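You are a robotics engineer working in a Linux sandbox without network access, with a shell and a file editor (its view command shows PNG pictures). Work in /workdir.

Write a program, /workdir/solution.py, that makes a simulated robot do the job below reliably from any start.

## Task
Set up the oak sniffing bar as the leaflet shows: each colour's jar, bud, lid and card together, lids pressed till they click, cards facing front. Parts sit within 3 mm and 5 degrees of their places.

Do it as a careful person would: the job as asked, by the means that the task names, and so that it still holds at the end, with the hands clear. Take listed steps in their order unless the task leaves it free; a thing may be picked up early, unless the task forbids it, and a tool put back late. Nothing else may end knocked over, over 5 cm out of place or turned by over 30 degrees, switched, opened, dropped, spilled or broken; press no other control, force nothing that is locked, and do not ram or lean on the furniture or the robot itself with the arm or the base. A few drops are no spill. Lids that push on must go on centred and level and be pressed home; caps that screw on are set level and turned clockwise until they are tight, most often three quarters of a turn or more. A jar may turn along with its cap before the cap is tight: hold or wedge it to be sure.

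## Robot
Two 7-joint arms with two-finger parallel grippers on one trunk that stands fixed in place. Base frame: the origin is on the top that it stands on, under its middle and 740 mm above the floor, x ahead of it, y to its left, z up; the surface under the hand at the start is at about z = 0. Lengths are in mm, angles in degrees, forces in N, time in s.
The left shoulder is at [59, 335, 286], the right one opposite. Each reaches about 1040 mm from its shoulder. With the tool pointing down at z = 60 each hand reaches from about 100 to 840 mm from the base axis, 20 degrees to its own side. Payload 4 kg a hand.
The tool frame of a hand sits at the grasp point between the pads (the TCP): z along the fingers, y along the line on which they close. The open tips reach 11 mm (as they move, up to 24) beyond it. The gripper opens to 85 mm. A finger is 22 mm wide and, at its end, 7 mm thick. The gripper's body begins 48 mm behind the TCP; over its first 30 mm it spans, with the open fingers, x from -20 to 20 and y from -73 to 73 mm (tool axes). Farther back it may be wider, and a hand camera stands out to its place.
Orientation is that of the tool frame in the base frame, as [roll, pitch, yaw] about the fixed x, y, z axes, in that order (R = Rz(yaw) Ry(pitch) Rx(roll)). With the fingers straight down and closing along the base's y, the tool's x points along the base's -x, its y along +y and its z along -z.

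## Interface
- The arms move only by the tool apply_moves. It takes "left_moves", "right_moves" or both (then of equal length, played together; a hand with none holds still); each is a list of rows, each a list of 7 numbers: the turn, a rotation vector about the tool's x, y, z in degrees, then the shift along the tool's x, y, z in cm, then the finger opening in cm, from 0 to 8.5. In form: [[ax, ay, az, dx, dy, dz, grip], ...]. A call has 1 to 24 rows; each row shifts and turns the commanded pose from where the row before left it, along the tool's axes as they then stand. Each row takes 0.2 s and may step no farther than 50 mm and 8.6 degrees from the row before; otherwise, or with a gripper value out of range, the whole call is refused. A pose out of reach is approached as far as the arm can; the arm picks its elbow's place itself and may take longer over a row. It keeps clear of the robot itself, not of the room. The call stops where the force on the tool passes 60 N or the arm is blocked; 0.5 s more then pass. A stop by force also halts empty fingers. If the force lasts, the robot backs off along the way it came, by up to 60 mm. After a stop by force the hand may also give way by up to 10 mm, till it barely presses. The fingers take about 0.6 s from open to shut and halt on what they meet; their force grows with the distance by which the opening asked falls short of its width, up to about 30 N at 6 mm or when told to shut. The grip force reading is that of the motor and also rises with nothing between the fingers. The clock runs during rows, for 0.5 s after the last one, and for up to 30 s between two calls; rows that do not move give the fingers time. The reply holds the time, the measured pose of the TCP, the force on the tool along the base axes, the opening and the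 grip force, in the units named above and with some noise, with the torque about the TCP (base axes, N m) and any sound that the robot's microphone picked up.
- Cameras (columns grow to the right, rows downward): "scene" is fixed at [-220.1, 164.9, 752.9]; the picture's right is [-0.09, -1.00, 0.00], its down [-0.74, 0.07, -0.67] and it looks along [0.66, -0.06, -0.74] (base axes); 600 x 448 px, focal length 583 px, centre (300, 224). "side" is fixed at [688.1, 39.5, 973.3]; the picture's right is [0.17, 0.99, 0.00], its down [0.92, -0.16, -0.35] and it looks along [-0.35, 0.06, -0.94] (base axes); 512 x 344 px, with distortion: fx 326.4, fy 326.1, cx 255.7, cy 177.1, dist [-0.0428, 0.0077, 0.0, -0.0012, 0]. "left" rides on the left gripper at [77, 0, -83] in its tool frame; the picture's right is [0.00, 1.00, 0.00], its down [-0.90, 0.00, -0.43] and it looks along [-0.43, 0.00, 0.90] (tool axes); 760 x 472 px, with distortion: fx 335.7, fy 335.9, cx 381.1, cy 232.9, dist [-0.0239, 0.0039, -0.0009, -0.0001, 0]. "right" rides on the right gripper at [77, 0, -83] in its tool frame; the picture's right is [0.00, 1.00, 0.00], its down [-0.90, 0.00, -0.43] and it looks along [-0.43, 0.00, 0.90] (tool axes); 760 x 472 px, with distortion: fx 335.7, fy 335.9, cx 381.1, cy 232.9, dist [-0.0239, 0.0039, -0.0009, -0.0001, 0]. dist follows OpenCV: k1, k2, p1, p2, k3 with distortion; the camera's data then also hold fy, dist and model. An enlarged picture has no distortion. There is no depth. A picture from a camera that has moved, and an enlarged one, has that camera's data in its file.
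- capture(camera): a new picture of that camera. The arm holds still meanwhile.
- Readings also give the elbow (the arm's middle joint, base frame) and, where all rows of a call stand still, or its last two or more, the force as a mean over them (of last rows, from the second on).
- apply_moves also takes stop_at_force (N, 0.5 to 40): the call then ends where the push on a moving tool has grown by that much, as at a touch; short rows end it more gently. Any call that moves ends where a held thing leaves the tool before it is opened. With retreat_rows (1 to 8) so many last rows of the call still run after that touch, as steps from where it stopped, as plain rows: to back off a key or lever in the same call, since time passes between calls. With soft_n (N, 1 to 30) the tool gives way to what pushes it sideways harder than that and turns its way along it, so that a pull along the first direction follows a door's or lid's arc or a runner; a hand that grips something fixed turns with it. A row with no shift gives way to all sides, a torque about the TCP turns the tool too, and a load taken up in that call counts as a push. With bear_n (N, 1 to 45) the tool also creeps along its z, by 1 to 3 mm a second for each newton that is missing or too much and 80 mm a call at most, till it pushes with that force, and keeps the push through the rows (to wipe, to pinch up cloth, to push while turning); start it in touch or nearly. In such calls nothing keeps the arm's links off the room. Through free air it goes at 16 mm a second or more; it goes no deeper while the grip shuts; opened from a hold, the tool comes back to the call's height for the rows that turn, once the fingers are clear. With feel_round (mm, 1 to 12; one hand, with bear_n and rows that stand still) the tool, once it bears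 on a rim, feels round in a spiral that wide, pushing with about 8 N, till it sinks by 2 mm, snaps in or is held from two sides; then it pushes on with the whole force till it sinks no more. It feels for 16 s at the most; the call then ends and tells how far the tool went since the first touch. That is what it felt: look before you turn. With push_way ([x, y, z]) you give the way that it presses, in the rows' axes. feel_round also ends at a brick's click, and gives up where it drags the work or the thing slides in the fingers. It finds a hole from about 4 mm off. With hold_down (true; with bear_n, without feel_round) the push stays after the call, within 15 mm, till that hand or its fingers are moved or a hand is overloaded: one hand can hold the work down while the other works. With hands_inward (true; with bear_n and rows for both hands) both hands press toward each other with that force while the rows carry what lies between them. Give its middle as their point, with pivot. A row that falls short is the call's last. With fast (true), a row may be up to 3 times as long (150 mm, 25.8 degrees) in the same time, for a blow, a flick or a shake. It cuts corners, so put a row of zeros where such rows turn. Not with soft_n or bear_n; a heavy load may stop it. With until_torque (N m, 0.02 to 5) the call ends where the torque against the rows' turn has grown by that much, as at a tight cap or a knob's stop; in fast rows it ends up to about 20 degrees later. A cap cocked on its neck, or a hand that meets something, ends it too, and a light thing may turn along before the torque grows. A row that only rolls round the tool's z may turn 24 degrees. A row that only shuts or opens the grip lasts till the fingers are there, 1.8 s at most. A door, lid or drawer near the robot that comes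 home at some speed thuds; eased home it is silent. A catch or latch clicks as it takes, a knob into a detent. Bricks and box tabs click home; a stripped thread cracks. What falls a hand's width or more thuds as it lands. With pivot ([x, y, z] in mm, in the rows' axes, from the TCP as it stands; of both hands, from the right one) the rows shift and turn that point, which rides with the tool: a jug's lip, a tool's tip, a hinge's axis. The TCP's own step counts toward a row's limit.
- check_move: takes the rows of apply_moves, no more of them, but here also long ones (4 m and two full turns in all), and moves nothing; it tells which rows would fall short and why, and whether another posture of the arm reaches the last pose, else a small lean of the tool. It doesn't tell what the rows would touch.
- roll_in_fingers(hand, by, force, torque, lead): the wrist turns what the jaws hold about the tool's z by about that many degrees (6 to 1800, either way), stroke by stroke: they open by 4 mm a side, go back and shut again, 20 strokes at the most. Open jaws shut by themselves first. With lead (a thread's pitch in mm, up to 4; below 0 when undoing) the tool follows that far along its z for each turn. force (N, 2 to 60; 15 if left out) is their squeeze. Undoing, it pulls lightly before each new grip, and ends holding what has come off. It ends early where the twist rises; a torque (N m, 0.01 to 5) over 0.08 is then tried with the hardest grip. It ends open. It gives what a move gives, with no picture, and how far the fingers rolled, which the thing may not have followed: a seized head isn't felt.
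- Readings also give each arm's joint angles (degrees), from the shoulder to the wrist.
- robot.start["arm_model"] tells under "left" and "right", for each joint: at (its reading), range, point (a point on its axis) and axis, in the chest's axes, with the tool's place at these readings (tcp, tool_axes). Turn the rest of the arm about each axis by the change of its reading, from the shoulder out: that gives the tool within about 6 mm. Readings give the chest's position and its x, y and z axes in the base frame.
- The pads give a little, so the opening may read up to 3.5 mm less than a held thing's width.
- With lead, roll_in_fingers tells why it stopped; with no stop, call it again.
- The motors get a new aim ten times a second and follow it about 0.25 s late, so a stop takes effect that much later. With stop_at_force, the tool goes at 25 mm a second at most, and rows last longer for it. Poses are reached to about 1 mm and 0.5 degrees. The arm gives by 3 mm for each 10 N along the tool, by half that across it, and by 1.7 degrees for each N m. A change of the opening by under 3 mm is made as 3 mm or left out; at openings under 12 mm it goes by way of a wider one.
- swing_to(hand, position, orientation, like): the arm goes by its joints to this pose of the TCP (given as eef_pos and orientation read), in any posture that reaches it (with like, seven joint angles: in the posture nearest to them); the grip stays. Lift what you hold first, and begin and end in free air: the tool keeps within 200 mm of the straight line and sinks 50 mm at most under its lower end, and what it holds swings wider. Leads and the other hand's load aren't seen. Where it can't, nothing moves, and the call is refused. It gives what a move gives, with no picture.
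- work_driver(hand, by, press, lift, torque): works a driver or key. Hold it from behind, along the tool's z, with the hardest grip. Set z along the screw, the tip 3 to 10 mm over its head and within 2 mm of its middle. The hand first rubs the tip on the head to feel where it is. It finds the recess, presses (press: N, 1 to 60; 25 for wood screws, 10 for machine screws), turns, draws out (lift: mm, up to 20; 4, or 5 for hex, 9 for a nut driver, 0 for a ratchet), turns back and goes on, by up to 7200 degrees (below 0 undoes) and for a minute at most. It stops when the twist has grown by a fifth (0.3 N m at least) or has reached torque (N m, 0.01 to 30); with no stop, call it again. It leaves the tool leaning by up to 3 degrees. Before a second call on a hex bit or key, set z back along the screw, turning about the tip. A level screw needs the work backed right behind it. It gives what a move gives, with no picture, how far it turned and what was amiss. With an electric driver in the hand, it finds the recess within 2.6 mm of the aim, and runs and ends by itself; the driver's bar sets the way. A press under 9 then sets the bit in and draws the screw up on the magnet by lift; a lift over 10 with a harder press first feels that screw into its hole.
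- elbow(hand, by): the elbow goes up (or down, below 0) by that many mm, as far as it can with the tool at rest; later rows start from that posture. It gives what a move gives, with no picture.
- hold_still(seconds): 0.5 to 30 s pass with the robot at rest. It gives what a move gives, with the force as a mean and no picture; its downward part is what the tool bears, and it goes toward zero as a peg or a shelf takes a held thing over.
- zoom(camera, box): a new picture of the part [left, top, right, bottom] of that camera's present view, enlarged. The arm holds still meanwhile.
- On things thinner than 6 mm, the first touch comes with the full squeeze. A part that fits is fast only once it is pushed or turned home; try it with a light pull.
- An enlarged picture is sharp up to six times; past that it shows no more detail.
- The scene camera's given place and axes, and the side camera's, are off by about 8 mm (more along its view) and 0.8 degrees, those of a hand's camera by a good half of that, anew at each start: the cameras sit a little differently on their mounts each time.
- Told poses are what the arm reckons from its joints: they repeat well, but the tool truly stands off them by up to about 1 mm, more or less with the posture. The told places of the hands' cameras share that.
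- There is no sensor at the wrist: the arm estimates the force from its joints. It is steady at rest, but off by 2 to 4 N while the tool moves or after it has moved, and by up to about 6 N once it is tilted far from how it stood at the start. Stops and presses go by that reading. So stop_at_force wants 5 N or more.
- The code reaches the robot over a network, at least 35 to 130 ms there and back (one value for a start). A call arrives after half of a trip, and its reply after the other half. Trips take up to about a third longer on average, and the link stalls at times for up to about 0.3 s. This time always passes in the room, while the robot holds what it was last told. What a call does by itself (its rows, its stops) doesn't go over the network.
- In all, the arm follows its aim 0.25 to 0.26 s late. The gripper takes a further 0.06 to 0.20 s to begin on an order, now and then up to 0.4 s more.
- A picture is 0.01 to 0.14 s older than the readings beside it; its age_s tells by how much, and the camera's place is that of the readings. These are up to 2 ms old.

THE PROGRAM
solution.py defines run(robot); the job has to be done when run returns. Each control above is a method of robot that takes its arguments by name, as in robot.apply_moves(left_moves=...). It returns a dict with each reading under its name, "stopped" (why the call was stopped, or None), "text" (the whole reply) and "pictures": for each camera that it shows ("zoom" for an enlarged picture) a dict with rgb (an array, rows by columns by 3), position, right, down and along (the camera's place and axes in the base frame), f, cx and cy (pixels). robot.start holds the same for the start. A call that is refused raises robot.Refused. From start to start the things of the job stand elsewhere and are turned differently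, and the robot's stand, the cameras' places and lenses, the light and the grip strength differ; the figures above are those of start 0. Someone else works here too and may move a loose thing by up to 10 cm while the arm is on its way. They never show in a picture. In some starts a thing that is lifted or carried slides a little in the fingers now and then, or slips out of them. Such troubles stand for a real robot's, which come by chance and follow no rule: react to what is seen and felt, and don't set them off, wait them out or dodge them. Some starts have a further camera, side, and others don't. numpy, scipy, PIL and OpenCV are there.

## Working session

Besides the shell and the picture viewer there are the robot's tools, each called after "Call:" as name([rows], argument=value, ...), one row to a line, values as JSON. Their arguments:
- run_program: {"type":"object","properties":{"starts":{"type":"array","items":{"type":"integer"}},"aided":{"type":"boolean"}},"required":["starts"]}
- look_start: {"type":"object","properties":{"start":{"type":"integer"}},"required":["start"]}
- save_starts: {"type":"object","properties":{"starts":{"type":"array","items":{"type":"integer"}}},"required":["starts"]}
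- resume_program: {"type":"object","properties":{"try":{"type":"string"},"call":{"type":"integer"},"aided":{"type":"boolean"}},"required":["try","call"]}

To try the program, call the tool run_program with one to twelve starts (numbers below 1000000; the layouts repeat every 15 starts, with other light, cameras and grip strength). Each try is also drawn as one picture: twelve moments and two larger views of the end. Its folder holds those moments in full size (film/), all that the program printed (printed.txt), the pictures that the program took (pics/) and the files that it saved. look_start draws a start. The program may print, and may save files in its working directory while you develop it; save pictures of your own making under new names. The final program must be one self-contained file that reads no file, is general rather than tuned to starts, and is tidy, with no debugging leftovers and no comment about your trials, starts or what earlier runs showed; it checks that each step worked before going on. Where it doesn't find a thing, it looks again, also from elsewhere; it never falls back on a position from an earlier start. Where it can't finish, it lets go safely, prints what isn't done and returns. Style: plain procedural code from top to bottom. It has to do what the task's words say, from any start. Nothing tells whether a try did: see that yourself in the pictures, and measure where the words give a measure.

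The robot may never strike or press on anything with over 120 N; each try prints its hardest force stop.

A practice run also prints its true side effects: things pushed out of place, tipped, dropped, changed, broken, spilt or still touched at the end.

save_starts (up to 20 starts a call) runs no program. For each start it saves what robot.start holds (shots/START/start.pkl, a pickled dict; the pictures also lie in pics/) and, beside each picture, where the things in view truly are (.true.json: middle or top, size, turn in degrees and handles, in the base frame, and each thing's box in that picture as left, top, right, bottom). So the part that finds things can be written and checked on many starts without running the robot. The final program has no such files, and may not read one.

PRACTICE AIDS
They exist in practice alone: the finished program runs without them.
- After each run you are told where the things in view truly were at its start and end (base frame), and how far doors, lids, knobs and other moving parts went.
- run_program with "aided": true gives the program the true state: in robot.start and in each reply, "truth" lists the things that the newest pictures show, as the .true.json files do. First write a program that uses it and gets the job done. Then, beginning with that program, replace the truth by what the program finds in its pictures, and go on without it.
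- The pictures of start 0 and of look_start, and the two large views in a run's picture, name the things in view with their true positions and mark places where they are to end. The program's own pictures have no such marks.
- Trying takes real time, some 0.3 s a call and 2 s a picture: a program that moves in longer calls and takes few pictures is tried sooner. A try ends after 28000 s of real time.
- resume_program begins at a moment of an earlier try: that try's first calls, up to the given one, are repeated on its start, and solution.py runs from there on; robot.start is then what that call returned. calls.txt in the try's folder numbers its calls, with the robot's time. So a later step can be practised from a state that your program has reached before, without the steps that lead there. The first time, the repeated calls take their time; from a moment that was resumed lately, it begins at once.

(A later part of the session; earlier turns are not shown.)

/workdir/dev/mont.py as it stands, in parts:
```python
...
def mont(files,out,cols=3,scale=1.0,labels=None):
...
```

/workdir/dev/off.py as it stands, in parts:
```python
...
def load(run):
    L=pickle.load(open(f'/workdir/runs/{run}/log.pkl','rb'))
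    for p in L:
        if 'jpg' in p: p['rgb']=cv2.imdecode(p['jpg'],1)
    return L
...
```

```bash
cd /workdir && cat dev/p3a_view.py dev/hook.py dev/c1.py dev/off.py dev/lay.py; cat dev/geo1.py
```

```text
# ---------------------------------------------------------------- pictures

def view_of(picture, hand):
    """A picture without distortion, with its camera as it was told."""
    lens = np.array([[picture["f"], 0, picture["cx"] - 0.5], [0, picture.get("fy", picture["f"]), picture["cy"] - 0.5],
                     [0, 0, 1]])
    rgb = picture["rgb"]
    if "dist" in picture:
        rgb = cv2.undistort(rgb, lens, np.array(picture["dist"]))
    told = pose_of(picture["position"], np.array([picture["right"], picture["down"], picture["along"]]).T)
    return SimpleNamespace(rgb=rgb.astype(np.float32), lens=lens, told=told, hand=hand, maps={})




import pickle, time
np.set_printoptions(suppress=True,precision=2,linewidth=200)
LOG=[]; TRUE={}; COUNT={}
_command=command
def command(name,**a):
    r=_command(name,**a); COUNT[name]=COUNT.get(name,0)+1; COUNT['n']=COUNT.get('n',0)+1
    for t in r.get('truth') or []: TRUE[t['name']]=t
    if name in('capture','zoom'):
        p=dict(r['pictures'][a['camera'] if name=='capture' else 'zoom']); h=a['camera']
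        p.update(cam=h,tag=getattr(S,'tag',''),zoom=name=='zoom',truth=dict(TRUE),n=COUNT['n'],mount=getattr(S,'mount',{}).get(h),places=dict(S.places),done=set(S.done))
        if h in SIDE: p.update(hand=hand_pose(h),gap=reading(h,'finger_gap'),load=S.load[h])
        p['jpg']=cv2.imencode('.jpg',p.pop('rgb'),[cv2.IMWRITE_JPEG_QUALITY,97,cv2.IMWRITE_JPEG_SAMPLING_FACTOR,cv2.IMWRITE_JPEG_SAMPLING_FACTOR_444])[1]
        LOG.append(p)
    if name=='check_move': S.why=r['text']
    elif r.get('stopped') and 'stop_at_force' not in a: print('  !! stopped',COUNT['n'],r['stopped'])
    if r.get('heard'): print('  heard',COUNT['n'],r['heard'])
    return r
NAMES={'jar':'%s sniffing jar','bud':'%s bud','lid':'%s lens lid','card':'%s name card','bar':'oak jar bar','holder':'card holder','leaflet':'leaflet'}
def true_pose(kind,colour=None,T=None):
    n=NAMES[kind]; t=(T or TRUE).get(n%colour if colour else n)
    return None if t is None else pose(*t['centre'][:2],t['foot_top_z'][0],t['yaw'])
def save_log(): pickle.dump(LOG,open('log.pkl','wb'))
def run(robot):
    S.robot,S.readings=robot,robot.start
    S.opening={h:85 for h in SIDE}; S.load={h:None for h in SIDE}; S.places={}; S.done=set()
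    for t in robot.start['truth']: TRUE[t['name']]=t
    def shot(h,tag): S.tag=tag; command('capture',camera=h)
    def know():
        for k in('bar','holder','leaflet'):
            if true_pose(k) is not None: S.places[k,None]=true_pose(k)
        for k in('jar','lid','bud','card'):
            for c in COLOURS:
                if true_pose(k,c) is not None: S.places[k,c]=true_pose(k,c)
    try:
        for h in SIDE: lift(h,430-hand_pose(h)[2],40)
        for h in SIDE: unwind(h)
        S.active='right'
        for h,s in SIDE.items():
            for p in (pose(260,s*170,430,180-s*10),pose(380,s*250,430,-s*-90+180-180*1),pose(450,s*170,430,0)):
                ok=travel(h,p)
                if ok: shot(h,'survey')
                else: print('survey fails',h,p,S.why)
        know(); bar=S.places['bar',None]
        for h in('right','left'):
            use(h)
            for z,x,turns in((320,0,(-120,0,120)),(140,-60,(120,0,-120)),(140,60,(-120,0,120))):
                p=compose(bar,pose(x,-25,z))
                for t in turns:
                    p[3]=180+polar(h,p)[1]+t
                    if travel(h,p): shot(h,'cal %d %d'%(z,x))
                    else: print('cal fails',h,p,S.why[:150])
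        know()
        for kind,z,op in(('jar',42,66),('lid',21,72)):
            for c in COLOURS:
                P=S.places[kind,c]; n0=COUNT['check_move']; t0=time.process_time()
                opts=[]
                for pitch in(0,10,20,30,-10):
                    for yaw in range(0,360,15):
                        tip=pose(P[0],P[1],z-finger_reach(56)+3+11*abs(np.sin(np.radians(pitch))),yaw,pitch)
                        opts.append(compose(tip,pose(0,0,finger_reach(56))))
                try:
                    h,o=approach(opts,op,100,[(kind,c)]); shot(h,kind+' '+c)
                    print(kind,c,h[0],o[3:5],'room %.0f'%clearance([o],hand_points(op),solids([(kind,c)])),'chk',COUNT['check_move']-n0,'cpu %.0f'%(time.process_time()-t0),'elb',int(reading(h,'elbow')[2]))
                except Trouble as e: print(kind,c,'FAIL',e,S.why[:200])
        for c in COLOURS[:2]:
            P=S.places['bud',c]
            try:
                h,o=approach([compose(pose(P[0],P[1],120,y),pose(77)) for y in range(0,360,30)],40,0,[]); shot(h,'bud '+c)
            except Trouble as e: print('bud FAIL',e)
        P=S.places['holder',None]
        h,o=approach([pose(P[0],P[1],220,y) for y in range(0,360,30)],85,0,[])
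        for t in(-135,-45,45,135):
            if travel(h,pose(P[0],P[1],220,180+polar(h,P)[1]+t)): shot(h,'holder')
            else: print('holder fails',t)
        park(h); print(COUNT,S.readings['clock'])
    finally: save_log()
import sys,glob,pickle; sys.path.insert(0,'/workdir/dev')
from mont import mont
src=''.join(open(f).read() for f in sorted(glob.glob('/workdir/dev/p[1-4]*.py')))+open('/workdir/dev/hook.py').read()
exec(compile(src,'src','exec'))
def load(run):
    L=pickle.load(open(f'/workdir/runs/{run}/log.pkl','rb'))
    for p in L:
        if 'jpg' in p: p['rgb']=cv2.imdecode(p['jpg'],1)
    return L
RUNS=['020_start11','020_start13']+['021_start%d'%s for s in(0,3,8,12,28,29)]
import json,glob,numpy as np,cv2
def things(s):
    T={}
    for f in glob.glob(f'/workdir/shots/{s}/pics/*.true.json'):
        for t in json.load(open(f))['things']: T[t['name']]=t
    return T
def alltr(k):
    T={}
    for s in [int(x.split('/')[-1]) for x in glob.glob('/workdir/shots/*')]:
        if s%15==k: T.update(things(s))
    return T
if __name__=='__main__':
    ims=[]
    for k in range(15):
        T=alltr(k); im=np.full((460,400,3),255,np.uint8); sc=.36
        f=lambda p:(int(200-p[1]*sc),int(390-p[0]*sc))
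        for n,t in T.items():
            c=np.array(t['centre'][:2]);a=np.radians(t['yaw']);R=np.array([[np.cos(a),-np.sin(a)],[np.sin(a),np.cos(a)]]);w,h=t['size'][:2]
            col={'gre':(0,160,0),'ora':(255,120,0),'pur':(140,0,220)}.get(n[:3],(0,0,0))
            if 'jar' in n and 'bar' not in n: cv2.circle(im,f(c),int(25*sc),col,-1)
            elif 'lid' in n: cv2.circle(im,f(c),int(26*sc),col,2)
            else:
                P=[f(c+R@[i*w/2,j*h/2]) for i,j in((-1,-1),(1,-1),(1,1),(-1,1))]
                cv2.polylines(im,[np.array(P)],True,col,1)
                if n in('leaflet','oak jar bar','card holder'): cv2.line(im,P[0],P[1],(255,0,0),2)
        cv2.circle(im,f([0,0]),int(50*sc),(90,90,90),2)
        for s in(1,-1): cv2.circle(im,f([60,330*s]),int(238*sc),(200,200,200),1); cv2.circle(im,f([60,330*s]),int(46*sc),(90,90,90),2)
        cv2.putText(im,f'{k} ({len(T)})',(5,20),0,.6,(0,0,0)); im[0]=0; im[:,0]=0
        ims.append(im); print(k,[n for n in T if not any(x in n for x in('bud','jar','lid','card','leaflet','tray'))],T['leaflet']['centre'],T['leaflet']['yaw'],T['leaflet']['size'])
    cv2.imwrite('dev/m1.png',np.vstack([np.hstack(ims[i:i+5]) for i in(0,5,10)])[...,::-1])
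import sys; sys.path.insert(0,'dev')
from cam import *
from PIL import Image
L=pickle.load(open('runs/008_start7/log.pkl','rb'))
V=[prep(p) for p in L if p['tag']=='barzoom']
m=np.array([-1.39,-2.99,8.35,.38,.11,.08])
def edges(v,m,P,T,reach):
    uv=proj(v,m,P); t=proj(v,m,P+T*.5)-uv; t/=np.linalg.norm(t,axis=1)[:,None]; n=np.c_[-t[:,1],t[:,0]]
    o=np.arange(-reach,reach+.01,.25)
    g=uv[:,None,None]+o[None,:,None,None]*n[:,None,None]+np.arange(-3,4)[None,None,:,None]*t[:,None,None]
    im=v['rgb'].astype(np.float32); gg=g.reshape(len(P),-1,2).astype(np.float32)
    pr=cv2.remap(im,gg[...,0],gg[...,1],cv2.INTER_LINEAR).reshape(len(P),len(o),7,3).mean(2)
    d=np.linalg.norm(pr[:,4:]-pr[:,:-4],axis=2); k=d.argmax(1)
    w=d**3*(abs(np.arange(d.shape[1])[None]-k[:,None])<=5); s=(w*o[2:-2]).sum(1)/np.maximum(w.sum(1),1e-9)
    ok=(uv[:,0]>reach+5)&(uv[:,0]<755-reach)&(uv[:,1]>reach+5)&(uv[:,1]<468-reach)&(d.max(1)>8)
    return uv+n*s[:,None],n,ok
def seg(a,b,n):
    a=np.array(a,float);b=np.array(b,float); s=(np.arange(n)+1)/(n+1)
    return a+s[:,None]*(b-a),np.tile((b-a)/np.linalg.norm(b-a),(n,1))
def box(x,y,w,h,z,n=14,k=4):
    c=[(x-w/2,y-h/2,z),(x+w/2,y-h/2,z),(x+w/2,y+h/2,z),(x-w/2,y+h/2,z)]
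    return [seg(c[i],c[(i+1)%4],n if i%2==0 else k) for i in range(4)]
names='x y yaw pitch ly lw lh lz sy sw sh sz wy wr ztop'.split()
def model(g,cam):
    x,y,yaw,pitch,ly,lw,lh,lz,sy,sw,sh,sz,wy,wr,zt=g[:15]
    B=turn([0,0,yaw]); o=np.array([x,y,0]); c=(cam-o)@B
    E=[]
    for i in(-1,0,1):
        E+=box(i*pitch,ly,lw,lh,lz)+box(i*pitch,sy,sw,sh,sz,14,1)
        a=np.arange(30)*np.pi/15; E.append((np.c_[i*pitch+wr*np.cos(a),wy+wr*np.sin(a),0*a+zt],np.c_[-np.sin(a),np.cos(a),0*a]))
    for (P,T),vis in zip(box(0,0,300,124,zt,50,20),(c[1]>-62,c[0]<150,c[1]<62,c[0]>-150)):
        if vis: E.append((P,T))
    return np.vstack([e[0] for e in E])@B.T+o,np.vstack([e[1] for e in E])@B.T
if __name__=='__main__':
    g=np.array([441.8,54.56,-76.17,96,-49,68,18,26.8,42,71.3,4,25,-7,26.5,26]); 
    D=np.zeros((len(V),6))
    cams=[cpose(v,m)[0] for v in V]
    for reach in (4,3,2,2):
        M=[edges(v,m+D[i],*model(g,cams[i]),reach) for i,v in enumerate(V)]
        def f(x):
            r=[]
            for i,v in enumerate(V):
                uv,n,ok=M[i]; r.append(((proj(v,x[15:21]+x[21:].reshape(-1,6)[i],model(x,cams[i])[0])-uv)*n).sum(1)[ok])
            return np.r_[np.concatenate(r),(x[21:].reshape(-1,6)/[.5,.5,.5,.05,.05,.05]).ravel()*.5,(x[14]-26)*10]
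        r=least_squares(f,np.r_[g,m,D.ravel()],loss='cauchy',f_scale=reach/6,max_nfev=25,x_scale='jac')
        g=r.x[:15];m=r.x[15:21];D=r.x[21:].reshape(-1,6)
        print(reach,np.median(abs(r.fun)),dict(zip(names,g.round(2).tolist())),m)
    print(D)
    pickle.dump((g,m,D),open('dev/geo1.pkl','wb'))
    k=4; im=cv2.resize(V[k]['rgb'],None,fx=2,fy=2,interpolation=cv2.INTER_CUBIC)
    for u in proj(V[k],m+D[k],model(g,cams[k])[0]): cv2.circle(im,tuple(int(round(q*2+.5)) for q in u),1,(0,255,255),-1)
    Image.fromarray(im[:,250:1300]).save('dev/m1.png')
```

View /workdir/start0/pics/000_scene.png

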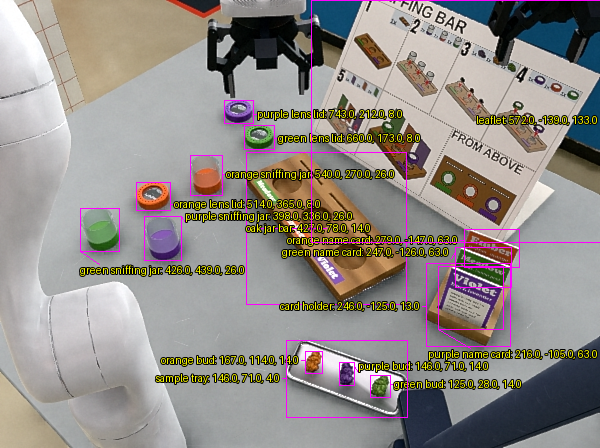

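```bash
cd /workdir && cat dev/mont.py; cat dev/cam.py; python dev/lay.py | cut -c1-200; cat > /tmp/a.py <<'E'
exec(open('dev/off.py').read())
L=load('021_start0')
for i,p in enumerate(L): print(i,p['cam'],p['tag'],p['hand'])
print(L[-1]['truth']['green bud']); print(L[-1]['truth'].keys())
print(L[-1]['truth']['card holder']);print(L[-1]['truth']['green name card']);print(L[-1]['truth']['leaflet'])
E
python /tmp/a.py
```

```text
import sys,numpy as np
from PIL import Image, ImageDraw
def mont(files,out,cols=3,scale=1.0,labels=None):
    ims=[Image.open(f).convert('RGB') if isinstance(f,str) else Image.fromarray(f) for f in files]
    w=int(max(i.width for i in ims)*scale);h=int(max(i.height for i in ims)*scale)
    rows=(len(ims)+cols-1)//cols
    M=Image.new('RGB',(w*cols,h*rows))
    for k,i in enumerate(ims):
        i=i.resize((int(i.width*scale),int(i.height*scale)),Image.LANCZOS)
        d=ImageDraw.Draw(i); d.text((3,3),str(labels[k] if labels else (files[k][-30:] if isinstance(files[k],str) else k)),fill=(255,255,0))
        M.paste(i,((k%cols)*w,(k//cols)*h))
    M.save(out)
if __name__=='__main__':
    mont(sys.argv[4:],sys.argv[1],int(sys.argv[2]),float(sys.argv[3]))
import numpy as np, cv2, pickle
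from scipy.spatial.transform import Rotation
from scipy.optimize import least_squares
np.set_printoptions(suppress=True,precision=2,linewidth=200)
def turn(v): return Rotation.from_rotvec(np.asarray(v,float),degrees=True).as_matrix()
def prep(p,off=0.5):
    rgb=p['rgb']; K=np.array([[p['f'],0,p['cx']-off],[0,p.get('fy',p['f']),p['cy']-off],[0,0,1]])
    if 'dist' in p: rgb=cv2.undistort(rgb,K,np.array(p['dist']))
    M=np.array([p['right'],p['down'],p['along']]).T; u,_,v=np.linalg.svd(M)
    return dict(rgb=rgb,K=K,R=u@v,p=np.array(p['position']),cam=p.get('cam'))
def cpose(v,m): return v['p']+v['R']@m[:3], v['R']@turn(m[3:])
def proj(v,m,P):
    p,R=cpose(v,m); d=(np.asarray(P,float)-p)@R@v['K'].T; return d[...,:2]/d[...,2:]
def onz(v,m,uv,z):
    p,R=cpose(v,m); d=np.c_[uv,np.ones(len(uv))]@np.linalg.inv(v['K']).T@R.T
    return p+d*((z-p[2])/d[:,2])[:,None]
def rect(v,m,o,ex,ey,W,H,s):
    a,b=np.meshgrid((np.arange(W*s)+.5)/s-W/2,(np.arange(H*s)+.5)/s-H/2)
    uv=proj(v,m,np.array(o)+a[...,None]*ex-b[...,None]*ey).astype(np.float32)
    return cv2.remap(v['rgb'],uv[...,0],uv[...,1],cv2.INTER_CUBIC)
def sift_cal(V,centre,z=27,rad=150):
    sift=cv2.SIFT_create(); F=[]
    for v in V:
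        k,d=sift.detectAndCompute(cv2.cvtColor(v['rgb'],cv2.COLOR_RGB2GRAY),None); F.append((np.array([q.pt for q in k])-0.25,d))
    M=[];m0=np.zeros(6)
    for i in range(len(V)):
        for j in range(i):
            mm=[a for a,b in cv2.BFMatcher().knnMatch(F[i][1],F[j][1],2) if a.distance<.7*b.distance]
            if not mm: continue
            a=F[i][0][[q.queryIdx for q in mm]];b=F[j][0][[q.trainIdx for q in mm]]
            A=onz(V[i],m0,a,z);B=onz(V[j],m0,b,z)
            ok=(np.linalg.norm(A-B,axis=1)<20)&(np.linalg.norm(A[:,:2]-centre[:2],axis=1)<rad)
            if ok.any(): M.append((i,j,a[ok],b[ok]))
    f=lambda m:np.concatenate([(onz(V[i],m,a,z)-onz(V[j],m,b,z))[:,:2].ravel() for i,j,a,b in M])
    r=least_squares(f,m0,loss='cauchy',f_scale=2); r=least_squares(f,r.x,loss='cauchy',f_scale=.3)
    print(len(r.fun),np.median(abs(r.fun)),r.x); return r.x
0 [] [572.0, -139.0, 133.0] -139.0 [420.0, 193.0, 265.0]
1 [] [510.0, 179.0, 133.0] -50.0 [420.0, 193.0, 265.0]
2 [] [554.0, 116.0, 133.0] -44.0 [420.0, 193.0, 265.0]
3 [] [509.0, 195.0, 133.0] -49.0 [420.0, 193.0, 265.0]
4 [] [602.0, 49.0, 133.0] -53.0 [420.0, 193.0, 265.0]
5 [] [606.0, 100.0, 133.0] -47.0 [420.0, 193.0, 265.0]
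6 [] [550.0, 85.0, 133.0] -36.0 [420.0, 193.0, 265.0]
7 [] [695.0, 92.0, 133.0] -87.0 [420.0, 193.0, 265.0]
8 [] [520.0, 172.0, 133.0] -51.0 [420.0, 193.0, 265.0]
9 [] [550.0, 138.0, 133.0] -49.0 [420.0, 193.0, 265.0]
10 [] [555.0, 82.0, 133.0] -45.0 [420.0, 193.0, 265.0]
11 [] [576.0, 22.0, 133.0] -38.0 [420.0, 193.0, 265.0]
12 [] [588.0, 43.0, 133.0] -55.0 [420.0, 193.0, 265.0]
13 [] [462.0, 225.0, 133.0] -47.0 [420.0, 193.0, 265.0]
14 [] [567.0, 105.0, 133.0] -40.0 [420.0, 193.0, 265.0]
0 left survey [259.9 169.5 429.8 170.2   0.3   0.2]
1 left survey [380.3 250.1 430.1  90.2   0.    0.1]
2 left survey [450.1 169.6 429.8  -0.4  -0.1   0.1]
3 right survey [ 260.1 -169.2  429.7 -169.9    0.1    0. ]
4 right survey [ 380.  -251.2  430.3  -90.2    0.1    0. ]
5 right survey [ 450.5 -169.5  430.     0.1    0.1    0. ]
6 right cal 320 0 [415.4  99.8 318.  110.1   0.2  -0.2]
7 right cal 320 0 [ 415.5   99.9  319.8 -129.5    0.1    0.1]
8 right cal 320 0 [415.5 100.3 320.4  -9.4   0.1   0.1]
9 right cal 140 -60 [469.3 126.4 139.1 -11.8   0.2  -0.2]
10 right cal 140 -60 [ 469.1  128.1  140.  -131.9    0.2    0.1]
11 right cal 140 -60 [469.  128.4 139.5 108.1  -0.2  -0. ]
12 right cal 140 60 [362.1  72.8 140.6 113.1   0.    0. ]
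13 right cal 140 60 [ 362.    72.7  140.  -126.7    0.1    0.2]
14 right cal 140 60 [362.   72.6 140.7  -7.    0.   -0.1]
15 left cal 320 0 [418.  101.5 320.   27.6   0.    0.3]
16 left cal 320 0 [416.2 100.6 319.7 146.9   0.1   0.3]
17 left cal 320 0 [415.7 100.6 319.7 -92.8   0.2   0.4]
18 left cal 140 -60 [468.9 127.7 139.6 -86.5  -0.2  -0.4]
19 left cal 140 -60 [468.5 127.5 139.7 153.7   0.1  -0.4]
20 left cal 140 -60 [469.1 127.3 139.6  33.8   0.1  -0.1]
21 left cal 140 60 [361.9  73.1 140.3  19.6  -0.1  -0.1]
22 left cal 140 60 [361.9  73.2 140.7 139.5  -0.1   0.3]
23 left cal 140 60 [ 361.6   73.2  140.  -100.1    0.     0. ]
24 left jar green [427.3 439.2 146.4 104.9  -0.3  -0.4]
25 left jar orange [540.  269.7 144.8  60.    0.1   0. ]
26 left jar purple [397.8 335.9 145.5  60.    0.1   0. ]
27 left lid green [660.2 173.  123.2  45.    0.2   0.1]
28 left lid orange [514.  365.5 124.7  74.9  -0.3  -0.1]
29 left lid purple [743.5 212.  123.8  60.1   0.    0.2]
30 left bud green [191.1  66.3 120.2  30.1   0.1  -0.4]
31 left bud orange [233.4 152.6 119.7  30.   -0.1  -0.1]
32 left holder [ 246.2 -125.1  220.2  -23.1    0.1   -0.2]
33 left holder [ 245.6 -125.6  220.7   67.4   -0.3   -0.1]
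34 left holder [ 246.6 -125.   219.   157.2   -0.1    0.1]
35 left holder [ 246.2 -124.7  220.7 -112.8    0.     0.2]
{'name': 'green bud', 'centre': [125.0, 28.0, 14.0], 'size': [34.0, 22.0, 19.0], 'yaw': -36.0, 'tilt': 0, 'foot_top_z': [4.0, 23.0]}
dict_keys(['oak jar bar', 'green sniffing jar', 'green bud', 'green name card', 'orange sniffing jar', 'orange bud', 'orange name card', 'purple sniffing jar', 'purple bud', 'purple name card', 'green lens lid', 'orange lens lid', 'purple lens lid', 'leaflet', 'card holder', 'sample tray'])
{'name': 'card holder', 'centre': [246.0, -125.0, 13.0], 'size': [92.0, 100.0, 26.0], 'yaw': -124.0, 'tilt': 0, 'foot_top_z': [0.0, 26.0]}
{'name': 'green name card', 'centre': [247.0, -126.0, 63.0], 'size': [70.0, 3.0, 115.0], 'yaw': -124.0, 'tilt': 1, 'foot_top_z': [5.0, 120.0]}
{'name': 'leaflet', 'centre': [572.0, -139.0, 133.0], 'size': [420.0, 193.0, 265.0], 'yaw': -139.0, 'tilt': 0, 'foot_top_z': [0.0, 265.0]}
```

View /workdir/dev/m1.png

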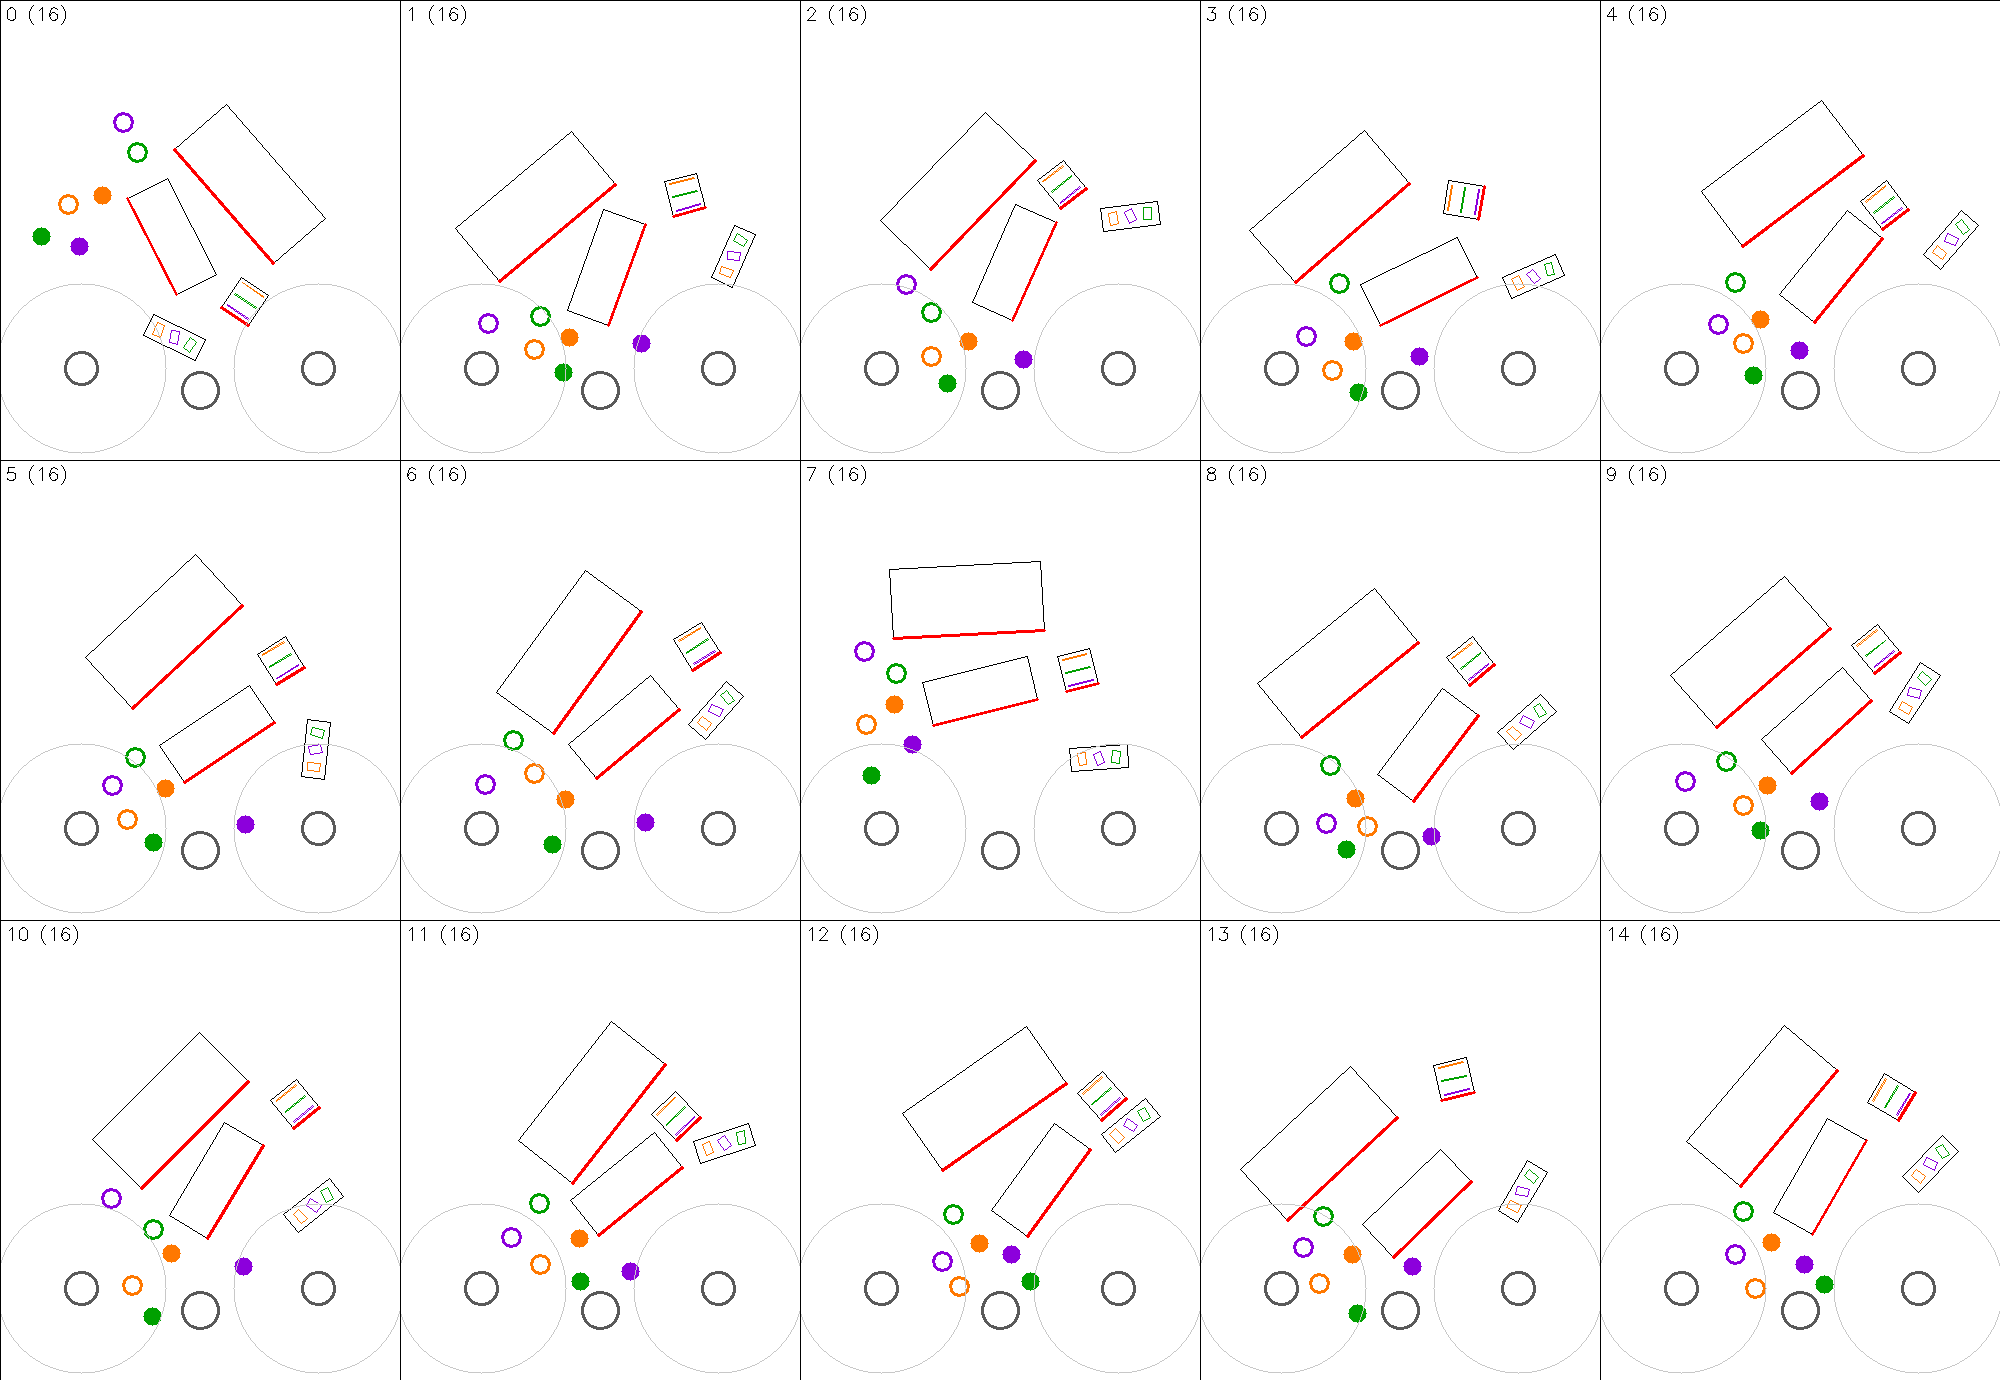

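```bash
cd /workdir && cat > /tmp/a.py <<'E'
exec(open('dev/off.py').read())
L=load('021_start3')
mont([L[i]['rgb'] for i in (0,2,3,5,6,9)],'dev/m1.png',2,1.0)
for i,p in enumerate(L): print(i,p['cam'],p['tag'],end='; ')
mont([p['rgb'] for p in L if p['tag'] in('jar green','lid green','bud green','holder')][:6],'dev/m2.png',2,1.0)
E
python /tmp/a.py
```

```text
0 left survey; 1 left survey; 2 left survey; 3 right survey; 4 right survey; 5 right survey; 6 right cal 320 0; 7 right cal 320 0; 8 right cal 320 0; 9 right cal 140 -60; 10 right cal 140 -60; 11 right cal 140 -60; 12 right cal 140 60; 13 right cal 140 60; 14 right cal 140 60; 15 left cal 320 0; 16 left cal 320 0; 17 left cal 320 0; 18 left cal 140 -60; 19 left cal 140 -60; 20 left cal 140 -60; 21 left cal 140 60; 22 left cal 140 60; 23 left cal 140 60; 24 right jar green; 25 right jar orange; 26 left jar purple; 27 left lid green; 28 right lid orange; 29 right lid purple; 30 right bud green; 31 right bud orange; 32 right holder; 33 right holder; 34 right holder; 35 right holder; 
```

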